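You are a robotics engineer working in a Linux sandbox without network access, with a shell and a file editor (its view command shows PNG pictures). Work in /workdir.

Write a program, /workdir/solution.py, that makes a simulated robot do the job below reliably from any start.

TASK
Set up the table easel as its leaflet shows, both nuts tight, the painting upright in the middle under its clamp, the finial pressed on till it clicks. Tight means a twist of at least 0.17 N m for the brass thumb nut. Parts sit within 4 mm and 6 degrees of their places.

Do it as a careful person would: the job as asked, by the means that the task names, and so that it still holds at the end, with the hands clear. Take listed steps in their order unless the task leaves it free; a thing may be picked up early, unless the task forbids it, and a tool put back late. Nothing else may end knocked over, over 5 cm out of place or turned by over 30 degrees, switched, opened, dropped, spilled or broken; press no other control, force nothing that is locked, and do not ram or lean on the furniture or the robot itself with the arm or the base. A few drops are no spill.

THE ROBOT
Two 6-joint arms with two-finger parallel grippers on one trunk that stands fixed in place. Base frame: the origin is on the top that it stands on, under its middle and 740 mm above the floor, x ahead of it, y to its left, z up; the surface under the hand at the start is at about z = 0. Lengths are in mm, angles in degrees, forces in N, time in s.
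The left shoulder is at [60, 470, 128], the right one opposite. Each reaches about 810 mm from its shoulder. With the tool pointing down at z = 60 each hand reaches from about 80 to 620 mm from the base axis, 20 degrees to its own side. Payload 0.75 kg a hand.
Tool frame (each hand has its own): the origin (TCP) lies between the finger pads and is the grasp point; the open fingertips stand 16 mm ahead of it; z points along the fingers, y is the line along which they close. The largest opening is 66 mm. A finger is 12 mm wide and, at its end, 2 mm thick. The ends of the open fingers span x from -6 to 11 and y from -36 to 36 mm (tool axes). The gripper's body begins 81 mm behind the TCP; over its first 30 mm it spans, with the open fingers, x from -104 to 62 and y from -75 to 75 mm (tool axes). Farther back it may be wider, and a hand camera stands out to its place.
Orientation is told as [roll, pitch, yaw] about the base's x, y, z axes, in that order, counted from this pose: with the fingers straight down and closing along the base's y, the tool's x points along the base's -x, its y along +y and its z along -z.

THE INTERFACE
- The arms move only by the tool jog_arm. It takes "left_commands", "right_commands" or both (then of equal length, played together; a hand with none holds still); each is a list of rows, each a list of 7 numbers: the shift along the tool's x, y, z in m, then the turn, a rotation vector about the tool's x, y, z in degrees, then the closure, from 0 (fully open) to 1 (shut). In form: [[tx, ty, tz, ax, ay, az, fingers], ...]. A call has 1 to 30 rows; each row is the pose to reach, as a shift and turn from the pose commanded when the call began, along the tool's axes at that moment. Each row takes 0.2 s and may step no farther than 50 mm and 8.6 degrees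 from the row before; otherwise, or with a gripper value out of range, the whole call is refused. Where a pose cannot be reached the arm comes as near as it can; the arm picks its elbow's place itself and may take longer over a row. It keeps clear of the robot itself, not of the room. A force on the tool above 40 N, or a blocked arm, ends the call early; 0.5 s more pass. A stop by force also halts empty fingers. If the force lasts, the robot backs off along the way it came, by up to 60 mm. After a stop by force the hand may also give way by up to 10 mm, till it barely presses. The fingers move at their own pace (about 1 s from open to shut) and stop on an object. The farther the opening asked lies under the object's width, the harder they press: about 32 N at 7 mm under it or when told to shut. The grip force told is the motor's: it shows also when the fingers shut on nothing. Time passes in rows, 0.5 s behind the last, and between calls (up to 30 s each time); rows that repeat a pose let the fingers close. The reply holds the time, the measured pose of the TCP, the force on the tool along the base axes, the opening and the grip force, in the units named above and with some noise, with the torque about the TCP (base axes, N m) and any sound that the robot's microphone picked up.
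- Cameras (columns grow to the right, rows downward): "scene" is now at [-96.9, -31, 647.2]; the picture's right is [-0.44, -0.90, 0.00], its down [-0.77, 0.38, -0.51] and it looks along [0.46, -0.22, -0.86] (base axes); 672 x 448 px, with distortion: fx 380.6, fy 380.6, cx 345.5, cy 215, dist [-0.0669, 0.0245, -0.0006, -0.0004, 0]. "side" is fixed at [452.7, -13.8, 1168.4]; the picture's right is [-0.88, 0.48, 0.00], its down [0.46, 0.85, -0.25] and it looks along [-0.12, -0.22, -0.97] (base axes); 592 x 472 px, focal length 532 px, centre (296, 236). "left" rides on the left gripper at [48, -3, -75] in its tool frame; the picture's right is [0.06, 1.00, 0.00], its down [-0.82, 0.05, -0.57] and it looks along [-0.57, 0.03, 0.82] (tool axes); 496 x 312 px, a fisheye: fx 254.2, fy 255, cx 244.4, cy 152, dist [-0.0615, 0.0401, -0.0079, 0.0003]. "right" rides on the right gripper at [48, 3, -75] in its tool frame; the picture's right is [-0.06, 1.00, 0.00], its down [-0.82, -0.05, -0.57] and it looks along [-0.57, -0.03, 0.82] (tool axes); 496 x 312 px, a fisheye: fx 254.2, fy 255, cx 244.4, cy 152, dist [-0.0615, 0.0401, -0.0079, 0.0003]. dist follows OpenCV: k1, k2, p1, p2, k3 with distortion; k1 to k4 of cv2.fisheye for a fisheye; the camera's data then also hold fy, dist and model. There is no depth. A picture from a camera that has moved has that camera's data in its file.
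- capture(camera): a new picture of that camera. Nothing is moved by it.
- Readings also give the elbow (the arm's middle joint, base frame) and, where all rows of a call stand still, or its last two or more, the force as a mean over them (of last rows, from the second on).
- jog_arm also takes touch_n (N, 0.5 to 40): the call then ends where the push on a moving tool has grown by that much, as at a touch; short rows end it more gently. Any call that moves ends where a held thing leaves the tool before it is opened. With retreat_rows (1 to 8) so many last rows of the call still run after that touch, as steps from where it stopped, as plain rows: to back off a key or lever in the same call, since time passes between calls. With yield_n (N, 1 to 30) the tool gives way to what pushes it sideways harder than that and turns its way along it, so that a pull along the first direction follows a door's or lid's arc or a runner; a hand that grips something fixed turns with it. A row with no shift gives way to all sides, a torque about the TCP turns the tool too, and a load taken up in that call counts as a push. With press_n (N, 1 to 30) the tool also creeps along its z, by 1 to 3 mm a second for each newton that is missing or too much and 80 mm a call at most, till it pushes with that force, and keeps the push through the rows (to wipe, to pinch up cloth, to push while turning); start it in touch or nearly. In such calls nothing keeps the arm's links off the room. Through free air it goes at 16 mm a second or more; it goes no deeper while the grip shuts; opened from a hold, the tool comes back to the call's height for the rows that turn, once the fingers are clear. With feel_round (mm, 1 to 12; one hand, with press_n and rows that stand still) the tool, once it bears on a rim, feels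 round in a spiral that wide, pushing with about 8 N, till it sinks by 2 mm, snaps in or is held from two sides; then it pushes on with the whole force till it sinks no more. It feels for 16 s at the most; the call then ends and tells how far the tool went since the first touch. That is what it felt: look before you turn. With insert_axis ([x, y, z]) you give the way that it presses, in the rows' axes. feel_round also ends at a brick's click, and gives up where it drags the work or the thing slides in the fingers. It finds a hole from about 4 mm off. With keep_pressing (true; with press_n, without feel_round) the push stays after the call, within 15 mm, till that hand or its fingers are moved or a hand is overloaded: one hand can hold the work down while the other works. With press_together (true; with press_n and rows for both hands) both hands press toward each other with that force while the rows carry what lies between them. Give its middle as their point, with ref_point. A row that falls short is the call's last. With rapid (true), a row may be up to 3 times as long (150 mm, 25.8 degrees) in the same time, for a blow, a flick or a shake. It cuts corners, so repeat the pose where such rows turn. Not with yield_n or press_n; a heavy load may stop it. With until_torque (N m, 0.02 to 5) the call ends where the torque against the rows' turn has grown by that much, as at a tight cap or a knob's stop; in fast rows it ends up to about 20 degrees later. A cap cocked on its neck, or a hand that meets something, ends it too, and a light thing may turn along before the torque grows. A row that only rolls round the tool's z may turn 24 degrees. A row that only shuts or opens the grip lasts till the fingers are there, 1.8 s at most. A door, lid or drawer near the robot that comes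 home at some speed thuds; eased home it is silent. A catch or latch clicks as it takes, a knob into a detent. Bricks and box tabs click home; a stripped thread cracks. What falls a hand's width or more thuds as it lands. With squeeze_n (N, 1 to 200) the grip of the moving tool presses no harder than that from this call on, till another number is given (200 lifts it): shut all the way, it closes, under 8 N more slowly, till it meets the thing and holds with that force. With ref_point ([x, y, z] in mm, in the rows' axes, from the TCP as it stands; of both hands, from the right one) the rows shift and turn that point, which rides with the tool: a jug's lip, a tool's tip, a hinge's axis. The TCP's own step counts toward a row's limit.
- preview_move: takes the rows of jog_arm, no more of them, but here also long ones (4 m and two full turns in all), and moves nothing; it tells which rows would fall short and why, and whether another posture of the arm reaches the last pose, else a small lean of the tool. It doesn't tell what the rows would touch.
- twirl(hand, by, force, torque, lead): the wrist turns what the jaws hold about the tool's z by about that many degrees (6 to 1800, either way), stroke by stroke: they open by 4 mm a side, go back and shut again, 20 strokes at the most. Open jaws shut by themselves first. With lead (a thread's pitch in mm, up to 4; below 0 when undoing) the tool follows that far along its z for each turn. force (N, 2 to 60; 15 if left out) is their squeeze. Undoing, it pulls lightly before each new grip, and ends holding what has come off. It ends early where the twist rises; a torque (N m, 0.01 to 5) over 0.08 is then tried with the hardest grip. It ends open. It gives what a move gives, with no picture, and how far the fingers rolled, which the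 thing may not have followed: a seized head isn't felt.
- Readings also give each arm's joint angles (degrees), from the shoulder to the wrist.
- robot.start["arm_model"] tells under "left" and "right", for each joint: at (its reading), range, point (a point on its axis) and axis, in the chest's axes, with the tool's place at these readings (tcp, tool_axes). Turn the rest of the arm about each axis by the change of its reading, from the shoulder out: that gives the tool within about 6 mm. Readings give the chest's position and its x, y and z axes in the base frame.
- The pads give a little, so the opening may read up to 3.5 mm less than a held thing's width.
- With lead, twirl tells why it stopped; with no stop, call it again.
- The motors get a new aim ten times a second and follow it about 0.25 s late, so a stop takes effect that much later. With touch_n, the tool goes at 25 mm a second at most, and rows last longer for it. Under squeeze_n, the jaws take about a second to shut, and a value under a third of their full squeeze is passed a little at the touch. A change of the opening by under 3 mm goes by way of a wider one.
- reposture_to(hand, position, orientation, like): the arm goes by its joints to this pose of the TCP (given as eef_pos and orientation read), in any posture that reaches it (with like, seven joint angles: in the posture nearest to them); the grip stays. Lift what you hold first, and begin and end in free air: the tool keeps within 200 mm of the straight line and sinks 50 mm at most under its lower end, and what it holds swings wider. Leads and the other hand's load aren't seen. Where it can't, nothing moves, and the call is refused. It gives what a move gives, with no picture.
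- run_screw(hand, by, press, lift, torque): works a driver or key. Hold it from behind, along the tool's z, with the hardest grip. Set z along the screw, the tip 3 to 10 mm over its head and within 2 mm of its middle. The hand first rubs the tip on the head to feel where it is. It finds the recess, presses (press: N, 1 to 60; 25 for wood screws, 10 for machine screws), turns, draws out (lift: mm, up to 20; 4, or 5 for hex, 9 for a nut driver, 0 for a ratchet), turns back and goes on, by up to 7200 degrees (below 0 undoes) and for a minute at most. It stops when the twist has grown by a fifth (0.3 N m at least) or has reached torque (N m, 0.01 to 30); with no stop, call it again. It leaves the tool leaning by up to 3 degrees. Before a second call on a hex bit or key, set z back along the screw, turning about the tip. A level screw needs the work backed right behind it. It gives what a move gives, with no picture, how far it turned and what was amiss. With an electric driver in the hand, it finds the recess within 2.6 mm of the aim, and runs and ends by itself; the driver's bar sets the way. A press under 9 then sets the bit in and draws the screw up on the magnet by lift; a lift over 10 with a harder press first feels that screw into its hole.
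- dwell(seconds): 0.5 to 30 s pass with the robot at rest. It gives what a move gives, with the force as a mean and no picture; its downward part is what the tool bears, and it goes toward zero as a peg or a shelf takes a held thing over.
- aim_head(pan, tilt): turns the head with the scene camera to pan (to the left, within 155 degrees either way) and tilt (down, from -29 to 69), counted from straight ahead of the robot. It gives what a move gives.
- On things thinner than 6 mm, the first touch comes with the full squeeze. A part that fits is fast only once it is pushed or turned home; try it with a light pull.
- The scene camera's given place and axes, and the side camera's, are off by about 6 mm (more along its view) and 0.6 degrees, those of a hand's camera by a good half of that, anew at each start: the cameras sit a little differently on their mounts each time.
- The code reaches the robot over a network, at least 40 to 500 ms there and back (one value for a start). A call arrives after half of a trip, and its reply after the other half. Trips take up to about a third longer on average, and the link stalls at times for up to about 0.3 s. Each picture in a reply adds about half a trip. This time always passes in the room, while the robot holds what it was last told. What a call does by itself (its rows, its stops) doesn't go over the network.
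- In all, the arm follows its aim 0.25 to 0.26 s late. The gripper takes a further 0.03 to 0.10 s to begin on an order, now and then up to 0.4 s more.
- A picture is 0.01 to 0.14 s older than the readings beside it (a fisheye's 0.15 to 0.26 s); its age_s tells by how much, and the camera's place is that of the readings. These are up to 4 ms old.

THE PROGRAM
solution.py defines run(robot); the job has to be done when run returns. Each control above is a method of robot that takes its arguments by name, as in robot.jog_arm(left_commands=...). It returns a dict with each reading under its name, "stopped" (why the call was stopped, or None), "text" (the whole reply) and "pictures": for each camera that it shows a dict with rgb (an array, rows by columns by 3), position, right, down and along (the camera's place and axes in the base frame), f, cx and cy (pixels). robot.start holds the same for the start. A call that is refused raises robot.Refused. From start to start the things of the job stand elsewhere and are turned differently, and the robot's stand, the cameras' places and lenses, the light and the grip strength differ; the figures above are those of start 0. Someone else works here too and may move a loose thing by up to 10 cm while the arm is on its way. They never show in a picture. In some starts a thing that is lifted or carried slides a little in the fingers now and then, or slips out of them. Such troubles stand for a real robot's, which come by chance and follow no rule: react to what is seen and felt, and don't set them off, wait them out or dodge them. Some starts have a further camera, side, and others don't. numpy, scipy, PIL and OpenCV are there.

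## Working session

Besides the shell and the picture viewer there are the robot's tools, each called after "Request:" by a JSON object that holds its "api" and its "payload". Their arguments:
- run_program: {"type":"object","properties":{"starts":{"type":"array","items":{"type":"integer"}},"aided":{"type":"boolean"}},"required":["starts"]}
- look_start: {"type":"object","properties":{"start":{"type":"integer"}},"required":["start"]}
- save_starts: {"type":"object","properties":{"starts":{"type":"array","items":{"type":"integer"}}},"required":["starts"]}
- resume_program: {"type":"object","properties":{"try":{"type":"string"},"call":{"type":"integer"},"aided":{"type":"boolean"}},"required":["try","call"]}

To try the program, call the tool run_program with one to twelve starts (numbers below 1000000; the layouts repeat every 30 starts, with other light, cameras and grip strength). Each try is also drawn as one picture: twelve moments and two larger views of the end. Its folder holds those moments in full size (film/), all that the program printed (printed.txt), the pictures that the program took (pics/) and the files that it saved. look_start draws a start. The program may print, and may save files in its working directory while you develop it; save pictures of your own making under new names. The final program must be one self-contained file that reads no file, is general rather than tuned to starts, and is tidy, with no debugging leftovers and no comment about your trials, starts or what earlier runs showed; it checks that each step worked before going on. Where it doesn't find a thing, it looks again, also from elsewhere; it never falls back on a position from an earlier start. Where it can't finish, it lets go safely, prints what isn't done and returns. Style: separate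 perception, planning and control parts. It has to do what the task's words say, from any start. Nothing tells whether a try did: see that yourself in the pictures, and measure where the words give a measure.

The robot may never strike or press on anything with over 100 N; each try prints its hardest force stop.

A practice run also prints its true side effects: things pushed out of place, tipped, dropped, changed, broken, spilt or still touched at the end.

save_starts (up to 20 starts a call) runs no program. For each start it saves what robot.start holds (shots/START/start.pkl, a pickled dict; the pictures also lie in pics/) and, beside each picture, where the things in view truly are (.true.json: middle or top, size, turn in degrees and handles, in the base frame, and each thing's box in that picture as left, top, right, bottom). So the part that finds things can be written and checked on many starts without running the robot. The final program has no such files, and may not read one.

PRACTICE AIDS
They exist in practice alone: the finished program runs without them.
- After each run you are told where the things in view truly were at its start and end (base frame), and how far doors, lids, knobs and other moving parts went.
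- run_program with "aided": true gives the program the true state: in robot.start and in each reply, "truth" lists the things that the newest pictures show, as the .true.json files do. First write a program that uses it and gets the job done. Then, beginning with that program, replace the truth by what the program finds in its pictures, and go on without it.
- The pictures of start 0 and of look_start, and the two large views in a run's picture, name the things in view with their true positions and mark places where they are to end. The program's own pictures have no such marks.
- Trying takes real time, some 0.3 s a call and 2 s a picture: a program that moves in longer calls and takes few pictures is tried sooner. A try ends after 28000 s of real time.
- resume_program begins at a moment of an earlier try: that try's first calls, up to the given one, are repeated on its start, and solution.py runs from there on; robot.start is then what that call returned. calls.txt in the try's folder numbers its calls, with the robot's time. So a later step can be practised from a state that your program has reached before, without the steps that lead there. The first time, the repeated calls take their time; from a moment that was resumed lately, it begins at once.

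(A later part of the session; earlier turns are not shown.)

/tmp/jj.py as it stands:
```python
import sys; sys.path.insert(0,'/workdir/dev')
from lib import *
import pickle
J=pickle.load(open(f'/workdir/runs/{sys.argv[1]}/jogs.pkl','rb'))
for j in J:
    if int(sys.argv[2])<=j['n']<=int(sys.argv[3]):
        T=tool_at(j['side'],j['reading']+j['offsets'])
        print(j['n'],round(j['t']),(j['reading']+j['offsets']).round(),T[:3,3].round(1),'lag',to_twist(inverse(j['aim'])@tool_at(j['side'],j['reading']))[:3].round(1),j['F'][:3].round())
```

View /workdir/v/a.png

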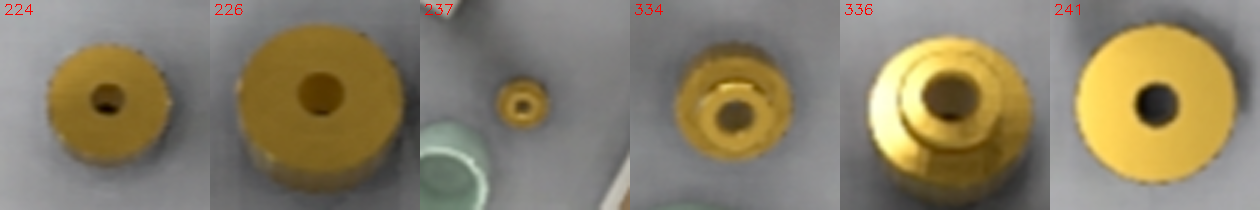

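```bash
cd /workdir && cat src/p40_plan.py
```

```text
# ----------------------------------------------------------------------------
# Planning: grasps, seats, viewpoints and routes that the arm reaches and that touch nothing
# ----------------------------------------------------------------------------
PARKED = np.array([0.0, -12, 82, 0, 106, 0])
HOVER, PICK_PLAY, RELEASE_PLAY, ROUTE_MARGIN = 25.0, 18.0, 11.0, 18.0
PECK_ABOVE, PECK_BELOW, PECK_INSIDE = 3.0, -4.0, -6.5

Choice = collections.namedtuple("Choice", "cost label")


class Plan(collections.namedtuple("Plan", "cost side thing grasp opening tool spot", defaults=(None,) * 6)):
    """How to pick a part: the grasp, with the opening and the tool's pose for it; and a spot, if it is only to be
    put aside."""

    @property
    def in_hand(self):
        return inverse(self.tool) @ self.thing.frame


NO_CHOICE, NO_PLAN = Choice(np.inf, None), Plan(np.inf)


def posture(side, tool):
    """The joint angles for a pose of the tool, if they lie within their ranges."""
    joints = joints_for(side, tool)
    if joints is not None and np.all(joints > JOINT_RANGES[:, 0]) and np.all(joints < JOINT_RANGES[:, 1]):
        return joints
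    return None


def strain(joints):
    """A cost that grows toward the ends of the joints' ranges."""
    spare = np.minimum(joints - JOINT_RANGES[:, 0], JOINT_RANGES[:, 1] - joints)
    return np.sum(3 * np.exp(-spare / (8, 6, 10, 15, 7, 15))) + abs(joints[3]) / 150 + abs(joints[5]) / 400


def sweep(side, start, end):
    """About how far (mm) the hand's outer parts go between two postures."""
    step = np.abs(joint_rates(side, (start + end) / 2) @ (end - start))
    return np.linalg.norm(step[:3]) + 2.6 * np.linalg.norm(step[3:])


def opening_for(width, play):
    return min(width + play, FULL_OPENING)


def clear_height(kind, in_hand, up=Z):
    """How far the fingers have to rise to be clear of a part that they stood round; up is told in its axes."""
    level = pose(rotation=Rotation.align_vectors([Z], [up])[0].as_matrix())
    top = -kind.shape.bulk.at(POINTING_DOWN @ level).lowest()
    return top - fingers_bulk(0).at(level @ inverse(in_hand)).lowest() + 10


def clear_above(thing, tool):
    """The pose from which the tool comes to a grasp: along a part in a holder, along the fingers to a small one."""
    up = thing.frame[:3, 2] if thing.holder else -tool[:3, 2] if thing.kind in FASTENERS else Z
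    return moved(tool, up * clear_height(thing.kind, inverse(tool) @ thing.frame, up @ thing.frame[:3, :3]))


def as_built(thing):
    """Takes points from where they are meant to be, in the base's axes, to where this part on the easel has them."""
    return thing.frame @ inverse(thing.step.place)


def seat_for(step, easel):
    """Where the part has to go, as the parts that guide it really stand."""
    corners = 10.0 * np.array(list(itertools.product((-1, 1), repeat=3)))
    meant = np.concatenate([point + corners for _, point in step.gates])
    found = np.concatenate([apply(as_built(easel[guide]), point + corners) for guide, point in step.gates])
    rotation = Rotation.align_vectors(found - found.mean(axis=0), meant - meant.mean(axis=0))[0].as_matrix()
    return pose(found.mean(axis=0) - rotation @ meant.mean(axis=0), rotation) @ step.place


def gate_frame(step, index, easel):
    guide, point = step.gates[index]
    return pose(apply(as_built(easel[guide]), point), seat_for(step, easel))


def mouth_frame(step, index, height):
    """The frame on the part that passes along a gate's z, while it is so high over the gate.

    A part with two gates side by side takes them one by one: it see-saws about its other end.
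    """
    mouths = [apply(inverse(step.place), point) * (1, 1, 0) for _, point in step.gates]
    across = mouths[index - 1] - mouths[index]
    rise = (PECK_INSIDE if index else PECK_ABOVE) - height
    return pose(mouths[index], turn(np.degrees(np.cross(Z, across) * rise / (across @ across + 1))))


def seating_doubt(kind):
    """The covariance of a part that was just put on the easel, and the axes along which it may be off its seat."""
    return (UNCENTRED, [0, 2]) if kind is PAINTING else (STUCK, [2])


def cheaper(best, plan, extra):
    """The plan with an extra cost, if it beats the best one so far."""
    return plan._replace(cost=plan.cost + extra) if plan.cost + extra < best.cost else best


def blockers_for(seen, things, to_camera):
    return [(thing.kind.shape, to_camera @ thing.frame) for thing in things if thing is not seen]


class Planner:
    """Plans for one arm in the room, as if the ignored things weren't there and the other arm were parked.

    The fingers open wider than a part by play, and all obstacles count as larger by slack.
    """

    def __init__(self, arm, room, *ignored, play=PICK_PLAY, slack=0.0):
        self.arm, self.side, self.play = arm, arm.side, play
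        other = next(side for side in SIDES if side != arm.side)
        self.obstacles = Bulk.joined([room.fixtures, *arm_bulks(other, PARKED, fingers_bulk(FULL_OPENING)),
                                      *(thing.bulk for thing in room.others(arm.held, *ignored))]).grown(slack)

    def room_round(self, joints, load, opening=FULL_OPENING):
        """The least gap from the arm and its load (told in the tool's axes) to things, the table and the arm itself."""
        shoulder, upper, fore, hand = arm_bulks(self.side, joints, load)
        return min(Bulk.joined([upper, fore, hand]).gap(self.obstacles), hand.gap(Bulk.joined([shoulder, upper])),
                   hand.lowest(), self.arm.leeway(joints, opening) + 2,
                   load.at(moved(tool_at(self.side, joints), -SHOULDER[self.side])).gap(GUARDED_BULK))

    def crowding(self, joints, opening):
        """A cost that grows as the arm and its fingers come near things, endless where they might touch."""
        arm_gap = self.room_round(joints, Bulk(), opening)
        fingers = fingers_bulk(opening).at(tool_at(self.side, joints))
        if arm_gap < 3 or fingers.lowest() < 0.5:
            return np.inf
        finger_gap = fingers.gap(self.obstacles)
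        return np.inf if finger_gap < 0.5 else 4 * np.exp(-arm_gap / 10) + 2 * np.exp(-finger_gap / 4)

    def cheapest(self, ways, opening):
        """The best of some ways, each given as a cost, the poses of the tool that it takes and a label."""
        reached = []
        for cost, tools, label in ways:
            postures = (posture(self.side, tool) for tool in tools)
            postures = list(itertools.takewhile(lambda joints: joints is not None, postures))
            if len(postures) == len(tools):
                reached.append((cost + max(map(strain, postures)), postures, label))
        best = NO_CHOICE
        for cost, postures, label in sorted(reached, key=lambda way: way[0]):
            total = cost
            for joints in postures:
                if total < best.cost:
                    total = max(total, cost + self.crowding(joints, opening))
            if total < best.cost:
                best = Choice(total, label)
        return best

    def pick(self, thing, grasp):
        """The plan to pick a part with a grasp, in the best of the part's like turns."""
        ways, opening = [], opening_for(grasp.width, self.play)
        for like in thing.kind.turns:
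            tool = thing.frame @ like @ grasp.tool
            rise = max(1.0 - fingers_bulk(opening).at(tool).lowest(), 0)
            if tool[2, 2] < -0.2 and rise < 8:
                tool = moved(tool, rise * Z)
                swing = np.linalg.norm(difference(tool, self.arm.tool)[3:]) / 90
                shunned = sum(6 * np.exp(-np.linalg.norm(difference(tool, old)) / 10) for old in thing.failed_picks)
                ways.append((grasp.cost + rise / 3 + swing + shunned, (tool, clear_above(thing, tool)), tool))
        choice = self.cheapest(ways, opening)
        return Plan(choice.cost, self.side, thing, grasp, opening, choice.label)

    def first_look(self, plan):
        """A posture for a look at a part, drawn back from the pose above it as there is room; not along a brush."""
        above, ways = clear_above(plan.thing, plan.tool), []
        for cost, tool in ((0.0, above @ shift(z=-45)), (1.0, moved(above, 45 * Z)), (2.0, above @ shift(z=-22)),
                           (2.0, above @ shift(25, 0, -45))):
            eye = (inverse(plan.thing.frame) @ tool @ NOMINAL_MOUNT[self.side])[:3, 3]
            is_end_on = plan.thing.kind.shape is BRUSH_SHAPE and np.hypot(*eye[:2]) < 30
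            ways.append((cost + 4 * is_end_on, [tool], tool))
        choice = self.cheapest(ways, plan.opening)
        return posture(self.side, above if choice.label is None else choice.label)

    def seating(self, step, seat, in_hand, width, near=None):
        """In which of its like turns to put the part on, and how high to let go; the label holds the two."""
        ways, hand = [], inverse(in_hand)
        clear = max(step.entry + HOVER, clear_height(step.kind, in_hand))
        for like, release in itertools.product(step.kind.turns, np.arange(0, step.slide + 1, 5)):
            tools = [raised(seat, height) @ like @ hand for height in (release, (release + clear) / 2, clear)]
            swing = 0.0 if near is None else np.linalg.norm(difference(tools[-1], near)[3:]) / 30
            ways.append((swing + release / 15, tools, (like, release)))
        return self.cheapest(ways, opening_for(width, RELEASE_PLAY))

    def transfer(self, thing, step, seat, dearest=SURE_GRASP):
        """The best plan whose grasp serves both to pick the part and to put it on its seat."""
        best = NO_PLAN
        for grasp in thing.kind.grasps:
            if grasp.cost < best.cost and grasp.cost <= dearest:
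                plan = self.pick(thing, grasp)
                if plan.cost < best.cost:
                    best = cheaper(best, plan, self.seating(step, seat, plan.in_hand, grasp.width).cost)
        return best

    def roomy_spots(self, kind, rest, least):
        """Frames for a part in a resting pose on the open table within this arm's reach, with some room round it;
        the handiest for the right arm first."""
        spots = []
        for x, y in itertools.product(range(150, 421, 30), range(-510, 151, 30)):
            frame = shift(x, y) @ rest
            gap = kind.shape.bulk.at(frame).gap(self.obstacles)
            away = {side: np.hypot(*((x, y) - SHOULDER[side][:2])) for side in SIDES}
            if gap > least and away[self.side] < 640:
                spots.append((abs(away["right"] - 400) / 4 - gap, frame))
        return [frame for _, frame in sorted(spots, key=lambda spot: spot[0])]

    def upright_spots(self, kind):
        spots = self.roomy_spots(kind, spin(Z, -90) @ resting(kind, np.eye(4)), 35)[:30:3]
        return [spot @ spin(Z, yaw) for spot in spots for yaw in ((0, 30, -30) if kind.symmetry > 90 else (0,))]

    def sideways_spots(self, kind):
        rests = (spin(Z, yaw) @ resting(kind, rest) for rest in kind.rests if rest is not ON_TOP
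                 for yaw in range(0, 360, 45))
        return [spot for rest in rests for spot in self.roomy_spots(kind, rest, 20)[:24:4]]

    def touchdown(self):
        """A pose of the tool, fingers down, in which the held part just reaches the open table; or None."""
        spots = itertools.product(self.upright_spots(self.arm.held.kind), range(0, 360, 45))
        tools = (spot @ spin(Z, yaw) @ POINTING_DOWN for spot, yaw in spots)
        tools = (moved(tool, (1 - self.arm.load.at(tool).lowest()) * Z) for tool in tools)
        return self.cheapest([(0.0, (tool, moved(tool, HOVER * Z)), tool) for tool in tools], self.arm.opening).label

    def relay(self, thing, spots, cost_from):
        """The best plan to put a part down on one of some spots; cost_from tells what it costs to go on from there."""
        plans = (self.pick(thing, grasp) for grasp in thing.kind.grasps)
        plans = sorted((plan for plan in plans if plan.cost < np.inf), key=lambda plan: plan.cost)[:4]
        best = NO_PLAN
        for spot in spots if plans else ():
            for plan in plans:
                cost = self.seating(on_table(thing.kind, spot), spot, plan.in_hand, plan.grasp.width).cost
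                if plan.cost + cost < best.cost - 0.5:
                    best = cheaper(best, plan._replace(spot=spot), cost + cost_from(spot))
                    break
        return best

    def lookout(self, step, seat, easel):
        """A posture near the one above the seat from which the guiding parts show best past the held one."""
        in_hand, load, lens = self.arm.in_hand, self.arm.load, self.arm.last_view
        above = seat @ shift(z=step.entry + HOVER) @ inverse(in_hand)
        axes, mount = (easel["base"].frame @ step.place)[:3, :3], NOMINAL_MOUNT[self.side]
        best = Choice(np.inf, posture(self.side, above))
        offsets = itertools.product((-70, -35, 0, 35, 70), (-70, -45, -22, 0, 22, 45), (0, 40))
        for offset in sorted(offsets, key=np.linalg.norm):
            tool = moved(above, axes @ offset)
            joints, cost = posture(self.side, tool), np.linalg.norm(offset) / 500
            if cost + 0.1 > best.cost or joints is None or self.room_round(joints, load) < 9:
                continue
            to_camera = inverse(tool @ mount)
            cost += strain(joints) / 30
            for guide, point in ((easel[name], point) for name, point in step.gates):
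                blockers = [*blockers_for(guide, easel.values(), to_camera), *finger_blockers(mount, self.arm.opening),
                            (step.kind.shape, inverse(mount) @ in_hand)]
                point = apply(inverse(guide.step.place), point)
                cost += np.sqrt(doubt_left(lens, guide.kind, to_camera @ guide.frame, PLAY, blockers, point)[:2].sum())
            if cost < best.cost:
                best = Choice(cost, joints)
        return best.label

    def viewpoints(self, target, distances, margin=35):
        """Postures from which the hand's camera sees a point from above, beyond the fingers."""
        sight, result = turn(Y * -18) @ Z, []
        for yaw, roll, tilt in itertools.product(range(0, 360, 30), (-25, 0, 25), (-20, 0, 25, 50)):
            rotation = (spin(Z, yaw) @ spin(X, roll) @ POINTING_DOWN @ spin(Y, tilt))[:3, :3]
            for distance in distances:
                position = target - rotation @ (NOMINAL_MOUNT[self.side][:3, 3] + distance * sight)
                joints = posture(self.side, pose(position, rotation))
                if (rotation @ sight)[2] < -0.7 and joints is not None and strain(joints) < 2.2:
                    if self.room_round(joints, self.arm.load if self.arm.held else fingers_bulk(FULL_OPENING)) > margin:
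                        result.append(joints)
                        break
        return result

    def overlook(self, spot):
        """A posture nearby from which the hand's camera looks steeply down on a spot, or None."""
        def cost(joints):
            eye = (tool_at(self.side, joints) @ NOMINAL_MOUNT[self.side])[:3, 3]
            return angle_between(eye - spot, Z) / 15 + strain(joints) + sweep(self.side, self.arm.joints, joints) / 500

        return min(self.viewpoints(spot, (300, 360)), key=cost, default=None)

    def inspections(self, thing, easel):
        """Postures nearby from which the camera sees the base and how a part sits on the easel, the best first and
        each from another side."""
        start, lens, mount = self.arm.joints, self.arm.last_view, NOMINAL_MOUNT[self.side]
        postures, choices = self.viewpoints(thing.middle, (170, 230)), []
        for joints in sorted(postures, key=lambda joints: sweep(self.side, start, joints))[:32]:
            to_camera = inverse(tool_at(self.side, joints) @ mount)
            cost = sweep(self.side, start, joints) / 900 + strain(joints) / 10
            for seen, doubt, axes in ((thing, *seating_doubt(thing.kind)), (easel["base"], ROUGH, [0, 1])):
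                blockers = blockers_for(seen, easel.values(), to_camera) + finger_blockers(mount, FULL_OPENING)
                variances = doubt_left(lens, seen.kind, to_camera @ seen.frame, doubt, blockers, (0, 0, 0))
                cost += np.sqrt(variances[axes].sum())
            choices.append(Choice(cost, joints))
        result, eyes = [], []
        for _, joints in sorted(choices, key=lambda choice: choice.cost):
            eye = (tool_at(self.side, joints) @ mount)[:3, 3]
            if all(np.linalg.norm(eye - other) > 60 for other in eyes):
                result.append(joints)
                eyes.append(eye)
        return result

    def route(self, goal, caution):
        """Postures from where the arm is to the goal, to be joined in the joints; None if no way is found.
        The room that is kept round the arm grows with caution, and away from the two ends."""
        start, load, opening = self.arm.joints, self.arm.load, self.arm.widest_opening
        ends = [(joints, self.room_round(joints, load, opening)) for joints in (start, goal)]

        def is_free(joints):
            near_ends = (gap - 1.5 + 0.12 * caution * sweep(self.side, end, joints) for end, gap in ends)
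            return self.room_round(joints, load, opening) > min(caution * ROUTE_MARGIN, *near_ends)

        def is_open(a, b):
            count = int(sweep(self.side, a, b) / 16) + 2
            shares = sorted(np.arange(1, count) / count, key=lambda share: (round(share * count) % 4, abs(share - 0.5)))
            return all(is_free(a + share * (b - a)) for share in shares)

        if is_open(start, goal):
            return [start, goal]
        routes = [[[start]], [[goal]]]
        for via in self.detours(start, goal):
            if is_free(via):
                joined = [next((route + [via] for route in half[:4] if is_open(route[-1], via)), None)
                          for half in routes]
                if all(joined):
                    return joined[0] + joined[1][-2::-1]
                for half, route in zip(routes, joined):
                    if route:
                        half.insert(1, route)
        return None

    def detours(self, start, goal):
        """Postures to go by: first those raised over the two ends and between them, then others at random."""
        for rise, share in itertools.product((50, 110, 180), (0.5, 0, 1)):
            joints = posture(self.side, moved(tool_at(self.side, start + share * (goal - start)), Z * rise))
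            if joints is not None:
                yield joints
        chance = np.random.default_rng(0)
        for count in range(250):
            joints = start + chance.uniform() * (goal - start) + (0, -8, -8, 0, 0, 0)
            joints = joints + chance.normal(size=6) * (12, 14, 14, 8, 16, 12) * (0.6 + count / 150)
            yield np.clip(joints, *JOINT_RANGES.T)


def plan_work(arms, room, step, things, ignored=(), **leeway):
    """The best plan to bring one of some parts to the step's seat, or else to where the right arm can do that."""
    seat, best = seat_for(step, room.easel), NO_PLAN

    def finishing_cost(thing, spot):
        planner, there = Planner(arms["right"], room, thing), Thing(thing.kind, at_rest(spot))
        if spot[2, 2] < 0.5:
            return 8 + min(planner.pick(there, grasp).cost for grasp in thing.kind.grasps if grasp.tool[2, 2] < -0.3)
        return planner.transfer(there, step, seat).cost

    for is_relay, side, thing in itertools.product((False, True), SIDES, things):
        planner = Planner(arms[side], room, thing, *ignored, **leeway)
        extra = 3.5 * is_relay + 1.5 * (side == "left")
        if best.cost <= extra + 2.5 + step.slide / 10:
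            continue
        if is_relay:
            plan = planner.relay(thing, spots_for(planner, room, thing), functools.partial(finishing_cost, thing))
        else:
            plan = planner.transfer(thing, step, seat)
        best = cheaper(best, plan, extra)
    return best


def spots_for(planner, room, thing):
    """Where a part may be put aside: a brush in an empty hole of the rack, leaning away from the other things, else
    on the open table. One that has tumbled may also be laid on a side; from its top it gets no farther."""
    kind, upness = thing.kind, thing.frame[2, 2]
    holes = []
    for spot, rack in room.leaning_places() if kind.shape is BRUSH_SHAPE else ():
        others = Bulk.joined([room.fixtures, *(other.bulk for other in room.others(thing, rack))])
        holes.append((kind.shape.bulk.at(at_rest(spot)).gap(others), spot))
    upright = [spot for gap, spot in sorted(holes, key=lambda hole: -hole[0]) if gap > 10]
    upright = (upright or planner.upright_spots(kind)) if upness > -0.5 else []
    return upright + (planner.sideways_spots(kind) if upness < 0.5 else [])


def plan_clearing(arms, room, step, things):
    """A plan to put aside one of the fewest loose parts that keep the hand from one of some parts."""
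    for count, thing in itertools.product((1, 2), things):
        loose = [other for other in room.others(thing) if other.kind.grasps and other.step is None]
        nearest = sorted(loose, key=lambda other: np.linalg.norm(other.frame[:2, 3] - thing.frame[:2, 3]))
        for group in itertools.combinations(nearest[:4], count):
            if plan_work(arms, room, step, [thing], group).cost < np.inf:
                planners = ((Planner(arms[side], room, other), other) for side in SIDES for other in group)
                plans = (planner.relay(other, spots_for(planner, room, other),
                                       lambda spot: 2000 / np.linalg.norm(spot[:2, 3] - thing.frame[:2, 3]))
                         for planner, other in planners)
                return next((plan for plan in plans if plan.cost < np.inf), NO_PLAN)
    return NO_PLAN


def choose_work(arms, room, step):
    """What to pick next for a step: with room to spare if that can be, else with less, or after clearing the way."""
    things = [thing for thing in room.of_kind(step.kind) if thing.step is None]
    for make_plan, leeway in ((plan_work, {}), (plan_work, {"play": 9, "slack": -2}), (plan_clearing, {}),
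                              (plan_work, {"play": 9, "slack": -6})):
        plan = make_plan(arms, room, step, things, **leeway)
        if plan.cost < np.inf:
            return plan
    return NO_PLAN
```

```bash
cd /workdir && cat src/p15_robot.py; sed -n '/^\[305 /,$p' runs/056_start608/log.txt | grep -v "  fit " | cut -c1-170 | head -42
```

```text
# ----------------------------------------------------------------------------
# The robot's build: kinematics, bulk and hand cameras
# ----------------------------------------------------------------------------
SIDES = ("right", "left")
SHOULDER = {"right": np.array([60.0, -470.0, 128.0]), "left": np.array([60.0, 470.0, 128.0])}
JOINT_SIGNS = {"right": np.ones(6), "left": np.array([-1.0, 1, 1, -1, 1, -1])}
ELBOW_BEND, UPPER_ARM, FOREARM, HAND = 59.55, 300.0, 300.0, 199.7
JOINT_RANGES = np.array([[-120, 120], [-45, 67], [20, 165], [-140, 140], [12, 123], [-171, 171]], float)
POINTING_DOWN = spin(Y, 180)
FULL_OPENING = 66.0
# The point between the fingers, a little behind their tips, that is put on a part's grasp point.
PINCH = np.array([2.5, 0.0, 10.0])


def link_frames(side, joints):
    """Frames of the waist, upper arm, elbow, forearm, wrist and tool."""
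    waist = pose(SHOULDER[side]) @ spin(Z, joints[0])
    upper = waist @ spin(Y, joints[1])
    elbow = upper @ shift(ELBOW_BEND, 0, UPPER_ARM) @ spin(Y, joints[2] - 90)
    fore = elbow @ spin(X, joints[3])
    wrist = fore @ shift(FOREARM) @ spin(Y, joints[4])
    return waist, upper, elbow, fore, wrist, wrist @ spin(X, joints[5]) @ shift(HAND) @ spin(Y, 90)


def tool_at(side, joints):
    return link_frames(side, joints)[-1]


def joint_rates(side, joints):
    """How the tool shifts and turns (base axes) for a degree of each joint."""
    frames = link_frames(side, joints)
    axes = np.array([frame[:3, column] for frame, column in zip(frames, (2, 1, 1, 0, 1, 2))])
    levers = np.array([frames[-1][:3, 3] - frame[:3, 3] for frame in frames])
    return np.r_[np.radians(np.cross(axes, levers)).T, axes.T]


def joints_for(side, tool):
    """The elbow-up joint angles that put the tool there, or None beyond the arm's length."""
    wrist = tool[:3, 3] - HAND * tool[:3, 2] - SHOULDER[side]
    reach, upper = np.linalg.norm(wrist), np.hypot(ELBOW_BEND, UPPER_ARM)
    if not 60 < reach < upper + FOREARM - 0.1:
        return None
    bend = np.arctan2(ELBOW_BEND, UPPER_ARM)
    at_shoulder = np.arccos((upper ** 2 + reach ** 2 - FOREARM ** 2) / (2 * upper * reach))
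    at_elbow = np.arccos((upper ** 2 + FOREARM ** 2 - reach ** 2) / (2 * upper * FOREARM))
    arm = np.degrees([np.arctan2(wrist[1], wrist[0]), np.arccos(wrist[2] / reach) - at_shoulder - bend,
                      np.pi - at_elbow + bend])
    rest = (turn(Z * arm[0]) @ turn(Y * (arm[1] + arm[2] - 90))).T @ tool[:3, :3] @ turn(Y * -90)
    hand = [np.arctan2(rest[1, 0], -rest[2, 0]), np.arccos(np.clip(rest[0, 0], -1, 1)),
            np.arctan2(rest[0, 1], rest[0, 2])]
    return np.r_[arm, np.degrees(hand)]


def sag_and_friction(side, joints):
    """By how much each joint hangs off its aim, and how far it trails a moving aim."""
    waist, _, elbow, _, wrist, tool = link_frames(side, joints)
    levers = apply(inverse(waist), [elbow[:3, 3], wrist[:3, 3], apply(tool, -110 * Z)])[:, 0]
    load = levers @ (0.75, 0.35, 1.0) / 580
    return np.array([0, 1.15 * load, 0.35, 0, 0, 0]), np.array([0.15, 0.95 * abs(load), 0.4, 0.16, 0.22, 0.2])


def octagon(width, zs):
    strip = Bulk.of([(-width / 2, width / 2), (-0.21 * width, 0.21 * width), zs])
    return Bulk.joined(strip.at(spin(Z, yaw)) for yaw in (0, 45, 90, 135))


SHOULDER_BULK = Bulk.of([(-28, 28), (-48, 48), (-58, 26)])
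UPPER_ARM_BULK = Bulk.of([(-18, 18), (-20, 20), (70, 318)], [(4, 101), (-54, 54), (264, 334)])
FOREARM_BULK = Bulk.of([(0, 200), (-45, 45), (-32, 32)], [(200, 325), (-48, 48), (-35, 35)])
WRIST_BULK = Bulk.of([(-25, 75), (-42, 42), (-45, 45)])
PEDESTAL_BULK = Bulk.joined([octagon(194, (-128, -118)), octagon(136, (-128, -56)),
                             Bulk.of([(-190, 0), (-50, 50), (-128, -70)])])
# The zone round the pedestal that carried parts have to stay out of.
GUARDED_BULK = Bulk.of(*([(-x, x), (-y, y), (-128, -46)] for x, y in ((100, 45), (88, 70), (60, 89))))
HAND_BULK = Bulk.of([(-32, 32), (-45, 45), (-111, -78)], [(-22, 22), (-75, 75), (-111, -78)],
                    [(-40, 30), (-32, 32), (-170, -111)], [(-106, -32), (-25, 25), (-142, -88)],
                    [(-58, -32), (-34, 34), (-142, -88)], [(20, 64), (-13, 13), (-96, -67)])
FINGER_SLICES = np.array([[(-4, 10), (0, 5), (8, 17)], [(-8, 13), (0.5, 10), (-3, 8)],
                          [(-13, 16), (1.5, 16), (-16, -3)], [(-19, 20), (3, 24), (-32, -16)],
                          [(-26, 27), (4, 42), (-80, -32)]], float)
FINGER_BULKS = [Bulk.of(*(FINGER_SLICES * np.array([1, sign, 1])[:, None])) for sign in (1, -1)]
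# Half of the hand as the robot guards it: centres and radii.
FINGER_BALLS = np.array([(4, 1, 10, 17), (-2, 7, -27, 31), (22, 22, -46, 16)], float)
BODY_BALLS = np.array([(0, 59, -94, 36), (-10, 0, -107, 70)], float)


def guard_gap(side, aim, opening):
    """About how far the hand, as it is commanded, is from the zone round its pedestal that it is kept out of."""
    balls = np.r_[FINGER_BALLS + (0, opening / 2, 0, 0), BODY_BALLS]
    balls = np.r_[balls, balls * (1, -1, 1, 1)]
    centres = apply(aim, balls[:, :3])
    beside = np.linalg.norm(np.maximum(np.abs(centres[:, :2] - SHOULDER[side][:2]) - (35, 24), 0), axis=1)
    beside, over = beside - 65 + 0.44 * np.maximum(35 - centres[:, 2], 0), centres[:, 2] - 78
    outside = np.hypot(np.maximum(beside, 0), np.maximum(over, 0))
    return np.min(outside + np.minimum(np.maximum(beside, over), 0) - balls[:, 3])


def fingers_bulk(opening):
    return Bulk.joined(bulk.at(shift(y=sign * opening / 2)) for bulk, sign in zip(FINGER_BULKS, (1, -1)))


def arm_bulks(side, joints, load):
    """The bulks of the shoulder, upper arm, forearm and hand; load rides along, and is told in the tool's axes."""
    waist, upper, _, fore, wrist, tool = link_frames(side, joints)
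    return (SHOULDER_BULK.at(waist), UPPER_ARM_BULK.at(upper), FOREARM_BULK.at(fore),
            Bulk.joined([WRIST_BULK.at(wrist), HAND_BULK.at(tool), load.at(tool)]))


def camera_mount(sign):
    axes = np.array([[0.06 * sign, 0.998, 0], [-0.817, 0.049 * sign, -0.575], [-0.574, 0.034 * sign, 0.818]])
    return pose((48, -3 * sign, -75), Rotation.from_matrix(axes.T).as_matrix())


NOMINAL_MOUNT = {"right": camera_mount(-1), "left": camera_mount(1)}
FINGER_LINES = np.array([
    [[8.52, 33.35, 17.51], [-1.18, 32.96, 16.44]], [[-3.0, 33.53, 16.44], [-24.69, 39.27, -47.38]],
    [[6.24, 39.42, 18.35], [16.06, 58.2, -28.59]], [[4.78, 40.09, -26.55], [8.69, 40.96, -43.65]],
    [[10.22, 40.52, -43.8], [18.56, 42.23, -52.8]], [[17.83, 41.6, -55.02], [6.51, 41.44, -55.13]]])
OPEN_FINGERS = Wires(np.r_[FINGER_LINES, FINGER_LINES * (1, -1, 1)])
FINGER_HULLS = ([(9.5, -0.5, 18.5), (-2, -0.5, 18), (9.5, 2, 18.5), (-2, 2, 18), (22, 4, -38), (22, 17, -25),
                 (22, 24, -38), (-25, 5.5, -52), (-25, 24, -52)],
                [(21, 3.5, -37), (27, 4.5, -45), (27, 5, -56), (21, 25, -37), (27, 25, -45), (27, 25, -56),
                 (-25, 5.5, -52), (-25, 25, -52), (22, 6, -82), (-22, 6, -82), (22, 40, -82), (-22, 40, -82)])
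FINGERS = [Shape([polyhedron(np.multiply(points, (1, sign, 1))) for points in FINGER_HULLS]) for sign in (1, -1)]


def finger_blockers(mount, opening):
    """The fingers as things that hide others, in the hand camera's axes."""
    return [(finger, inverse(mount) @ shift(y=sign * opening / 2)) for finger, sign in zip(FINGERS, (1, -1))]
```

```bash
cd /workdir && sed -n '/^\[307 /,$p' runs/056_start608/log.txt | grep -v "  fit " | cut -c1-170 | head -36; cat dev/t_why.py; grep -n "def leeway" -A22 src/p50_arm.py
```

```text
[307 539s]   confirm nut False colour 0.00 [ 181. -487.] 0
[307 539s] SETBACK the nut isn't where it was seen
[309 542s]   confirm rack True colour 0.96 [ 333. -394.] -86
[309 542s]   find nut 1.8 [ 145. -544.   -0.] 0 up [0. 0. 1.]
[309 542s]   find nut 1.37 [ 148. -535.   12.] -17 up [-0.  1. -0.]
[309 542s]   find nut 1.58 [ 144. -544.   14.] 0 up [ 0. -0. -1.]
[309 542s] SETBACK no grasp was found
[311 565s]   confirm rack True colour 0.95 [ 333. -393.] -86
[311 565s]   find nut 1.75 [ 145. -543.   -0.] 0 up [0. 0. 1.]
[311 565s]   find nut 1.37 [ 153. -539.   12.] -61 up [0. 1. 0.]
[311 565s]   find nut 1.59 [ 144. -544.   14.] 0 up [ 0. -0. -1.]
[311 565s]   confirm nut True colour 0.99 [ 145. -543.] 0
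[311 565s]  work nut [ 145. -543.   -0.] right cost 13.9 tilt 32 w 23.5 open 32.5 relay [ 150. -150.    0.]
[313 592s]   find nut 1.8 [ 146. -544.   -0.] 0 up [-0. -0.  1.]
[313 592s]   find nut 1.14 [ 145. -533.   12.] 1 up [-0.  1.  0.]
[313 592s]   find nut 1.24 [ 145. -544.   14.] 0 up [-0.  0. -1.]
[313 592s]   confirm nut True colour 0.99 [ 146. -544.] 0
[313 592s] SETBACK no grasp was found
[315 617s]   find nut 1.88 [ 145. -544.   -0.] 0 up [-0. -0.  1.]
[315 617s]   find nut 1.4 [ 148. -554.   12.] -164 up [ 0.  1. -0.]
[315 617s]   find nut 1.68 [ 145. -544.   14.] 0 up [-0.  0. -1.]
[315 617s]   confirm nut True colour 1.00 [ 145. -544.] 0
[315 617s] SETBACK no grasp was found
[317 639s]   find nut 1.85 [ 145. -544.   -0.] 0 up [-0. -0.  1.]
[317 639s]   find nut 1.38 [ 144. -532.   12.] 2 up [-0.  1.  0.]
[317 639s]   find nut 1.66 [ 145. -544.   14.] 0 up [-0.  0. -1.]
[317 639s]   confirm nut True colour 1.00 [ 145. -544.] 0
[317 639s] SETBACK no grasp was found
[319 660s]   find nut 1.9 [ 145. -543.   -0.] 0 up [-0. -0.  1.]
[319 660s]   find nut 1.4 [ 156. -542.   12.] -76 up [0. 1. 0.]
[319 660s]   find nut 1.71 [ 145. -544.   14.] 0 up [-0.  0. -1.]
[319 660s]   confirm nut True colour 1.00 [ 145. -543.] 0
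[319 660s]  work nut [ 145. -543.   -0.] right cost 14.24 tilt 32 w 23.5 open 32.5 relay [ 150. -150.    0.]
[320 688s]    reply jog_arm right hand out of reach, approached as far as the arm can: row 15 (row 15: the arm would meet the robot's body; short by 6.0 mm and 2.0 degree
[320 688s] SETBACK the arm fell short
[320 688s] SETBACK no grasp was found
import sys,time; sys.path.insert(0,'/workdir/dev')
from lib import *
from truth import things_from_truth
name=sys.argv[1]
for s in map(int,sys.argv[2:]):
    things=things_from_truth(C.truth(s)); base=[t for t in things if t.kind is BASE][0]; base.step=BASE_STEP; easel={'base':base}
    for st in STEPS:
        seat=seat_for(st,easel); c=[t for t in things if t.kind is st.kind and t.step is None]
        if not c: c=[Thing(st.kind,seat)]; things+=c
        if st.name==name:
          for th in c:
            obs=Bulk.joined([ROOM]+[t.bulk for t in things if t is not th]); rk=[t for t in things if t.kind is RACK][0]
            print(s,th.frame[:2,3].round(),'yaw',round(yaw_of(th.frame)),'in rack',apply(inverse(rk.frame),th.frame[:3,3]).round(),'base',base.frame[:2,3],round(yaw_of(base.frame)))
            print('   ',' '.join('%.1f|%.1f|%.1f'%(choose_pick('right',th,g,obs).cost,choose_pick('left',th,g,obs).cost,choose_seating('right',st,seat,inverse(g.tool),g.width,obs).cost) for g in th.kind.grasps).replace('inf','-'))
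            if th.kind.name in('nut','ledge'):
                g=th.kind.grasps[0]; o=[]
                for like in th.kind.turns[::2]:
                    T=th.frame@like@g.tool; q=posture('right',T)
                    if q is None: o.append('ik'); continue
                    b=arm_bulk('right',q); gs=[(b.gap(t.bulk),t.kind.name) for t in things if t is not th]+[(b.gap(Bulk(ROOM.frames[i:i+1],ROOM.halves[i:i+1])),'room%d'%i) for i in range(len(ROOM.frames))]
                    o.append('%s%d'%min(gs)[::-1])
                print('   ',' '.join(o))
        th=c[0]; th.frame,th.step=seat,st; easel[st.name]=th
100:    def leeway(self, joints, opening):
101-        """How far the hand is from the zone that the robot keeps it out of; less near poses that were barred before."""
102-        aim = self.aim_for(joints, np.zeros(6))
103-        lessons = (0.15 * np.linalg.norm(difference(aim, other) * (1, 1, 1, 2, 2, 2)) - gap - 4
104-                   for other, gap in self.barred)
105-        return guard_gap(self.side, aim, opening) + min([0, *lessons])
106-
107-    def note_barred(self, reply, aims):
108-        """Takes up the first of some poses that the robot keeps the hand from, as its reply tells."""
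109-        row = re.search(r"row (\d+): the arm would meet", reply["text"])
110-        if row:
111-            aim = aims[min(int(row[1]), len(aims)) - 1]
112-            self.barred.append((aim, min(guard_gap(self.side, aim, self.opening), 15)))
113-
114-    def may_reach(self, start, end):
115-        """Whether the robot would let the tool go along a straight line nearby."""
116-        path = [joints_for(self.side, blend(start, end, share)) for share in np.linspace(0, 1, 16)]
117-        if any(joints is None for joints in path):
118-            return False
119-        aims = [self.aim_for(joints, np.zeros(6)) for joints in path]
120-        reply = self.robot.preview_move(**self.commands(aims))
121-        self.note_barred(reply, aims)
122-        return "fall short" not in reply["text"]
```

```bash
cd /workdir && python3 dev/dx.py 2 0.6 056_start608:p309 056_start608:f-1; sed -n '/^def begin/,$p' dev/wrap.py
```

```text
def begin(robot):
    global P
    P=Proxy(robot); P.job=Job(P); return P.job
def steps(job,a,b,only=None):
    try:
        if a<0: job.raise_arms(); job.persist(job.survey); a=0
        for i in only or range(a,b):
            st=STEPS[i]; job.persist(functools.partial(job.mount,st),functools.partial(job.recover,st))
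            if st.name not in job.easel: job.persist(functools.partial(job.give_up,st)); break
        else: save(job,b)
        if b==15: job.persist(job.clear_hands)
        log('DONE',len(job.done))
        if P.truth: audit(job)
    except Exception: log(traceback.format_exc()[-900:])
    finish()
def audit(job):
    from truth import NAMES
    P.aim_head(pan=-28,tilt=58); P.capture(camera='scene'); T=P.truth
    b=next(t for t in T if t['name']=='easel base'); B=lying(*b['centre'][:2],b['yaw']); out=[]
    for st in STEPS:
        if st.name not in job.easel: continue
        want=apply(st.place,st.kind.shape.centre)
        es=[(apply(inverse(B),t['centre'])-want,t) for t in T if t['name'] in NAMES and NAMES[t['name']].shape is st.kind.shape]
        if not es: out.append(st.name+' unseen'); continue
        e,t=min(es,key=lambda e:np.linalg.norm(e[0]))
        if np.linalg.norm(e)>2 or st.kind is PAINTING: out.append('%s %s'%(st.name,e.round(1).tolist()))
    log('AUDIT',*out)
def finish():
    pickle.dump(FITS,open('fits.pkl','wb')); pickle.dump(LOOKS,open('looks.pkl','wb')); pickle.dump(JOGS,open('jogs.pkl','wb')); flush(); print('cpu %.0f'%time.process_time())
def load_matching(robot,runs):
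    import glob
    best=None
    for r in runs:
        for f in glob.glob(f'/workdir/runs/{r}/ck_*.pkl'):
            job=load(robot,f); d=sum(np.abs(np.array(a.reply[a.side+'_eef_pos'])-robot.start[a.side+'_eef_pos']).sum() for a in job.arms.values())
            if best is None or d<best[0]: best=(d,f)
    job=load(robot,best[1]); job.next=int(best[1].split('ck_')[1][:-4]); log('loaded',*best); return job
```

View /workdir/v/a.png

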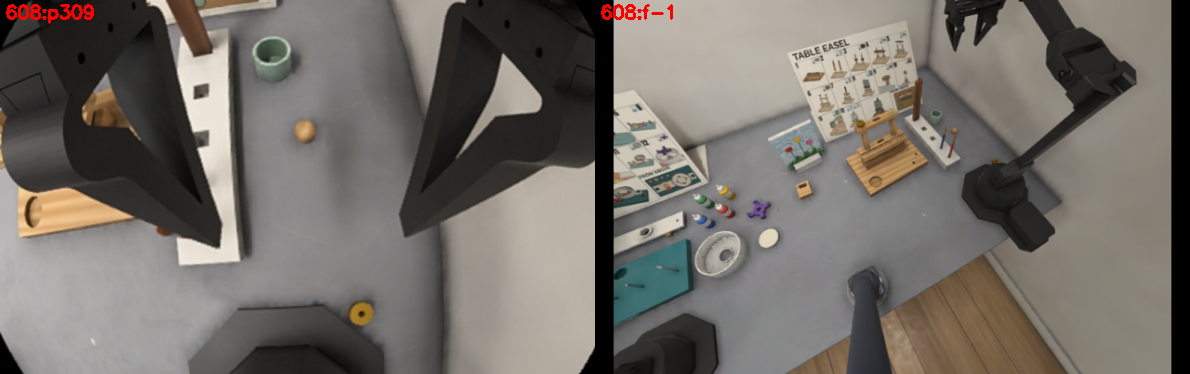

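```bash
cd /workdir && grep -n "^def load" -A12 dev/wrap.py | head -30; grep "320 688s" runs/056_start608/log.txt | cut -c1-400; python3 /tmp/jj.py 056_start608 311 322 | cut -c1-150; cat dev/t_held.py | head -14
```

```text
110:def load(robot,path):
111-    global P
112-    P=Proxy(robot)
113-    class Up(pickle.Unpickler):
114-        def persistent_load(s,n): return P if n=='robot' else getattr(L,n)
115-    P.n,job=Up(open(path,'rb')).load(); P.job=job
116-    return job
117-def begin(robot):
118-    global P
119-    P=Proxy(robot); P.job=Job(P); return P.job
120-def steps(job,a,b,only=None):
121-    try:
122-        if a<0: job.raise_arms(); job.persist(job.survey); a=0
--
146:def load_matching(robot,runs):
147-    import glob
148-    best=None
149-    for r in runs:
150-        for f in glob.glob(f'/workdir/runs/{r}/ck_*.pkl'):
151-            job=load(robot,f); d=sum(np.abs(np.array(a.reply[a.side+'_eef_pos'])-robot.start[a.side+'_eef_pos']).sum() for a in job.arms.values())
152-            if best is None or d<best[0]: best=(d,f)
153-    job=load(robot,best[1]); job.next=int(best[1].split('ck_')[1][:-4]); log('loaded',*best); return job
[320 688s]    reply jog_arm right hand out of reach, approached as far as the arm can: row 15 (row 15: the arm would meet the robot's body; short by 6.0 mm and 2.0 degrees)
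[320 688s] SETBACK the arm fell short
[320 688s] SETBACK no grasp was found
312 592 [-27.  -4. 142.  -7.  73.  -9.] [ 170.3 -551.1   38.4] lag [-0.4  0.5  0.8] [ 0. -0.  1.]
314 617 [ -3. -30. 125. -14. 106. -34.] [ 189.7 -522.6  210.8] lag [-1.5 -0.4  2.1] [ 2. -0.  0.]
316 639 [ -3. -30. 125. -14. 106. -34.] [ 187.8 -521.2  209.8] lag [-0.9  0.2  0.6] [ 3. -1.  2.]
318 660 [ -3. -30. 125. -14. 106. -34.] [ 187.2 -521.2  208.3] lag [-0.2  1.9  2.4] [-2. -0. -3.]
320 688 [-25.  -6. 141.  -7.  76. -11.] [ 174.5 -549.6   51. ] lag [0.9 1.1 2.8] [1. 0. 2.]
322 712 [ -3. -30. 125. -14. 106. -34.] [ 187.7 -522.   208.1] lag [-1.5  1.1  4.6] [-1.  0. -2.]
"""t_held.py RUN CK n...: replays measure_held on recorded pictures."""
import sys; sys.path.insert(0,'/workdir/dev')
import lib as L
from lib import *
import pickle,cv2
def load(path):
    class Up(pickle.Unpickler):
        def persistent_load(s,n): return None if n=='robot' else getattr(L,n)
    return Up(open(path,'rb')).load()
run,ck=sys.argv[1],sys.argv[2]; ns=list(map(int,sys.argv[3:]))
_,job=load(f'/workdir/runs/{run}/ck_{ck}.pkl' if ck.isdigit() else ck); st=STEPS[int(ck.split('ck_')[-1].split('.')[0])]
J=pickle.load(open(f'/workdir/runs/{run}/jogs.pkl','rb')); F=pickle.load(open(f'/workdir/runs/{run}/fits.pkl','rb'))
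th=[t for t in job.room.of_kind(st.kind) if t.step is None][0]; ims=[]
loc=L.locate; got=[]
```

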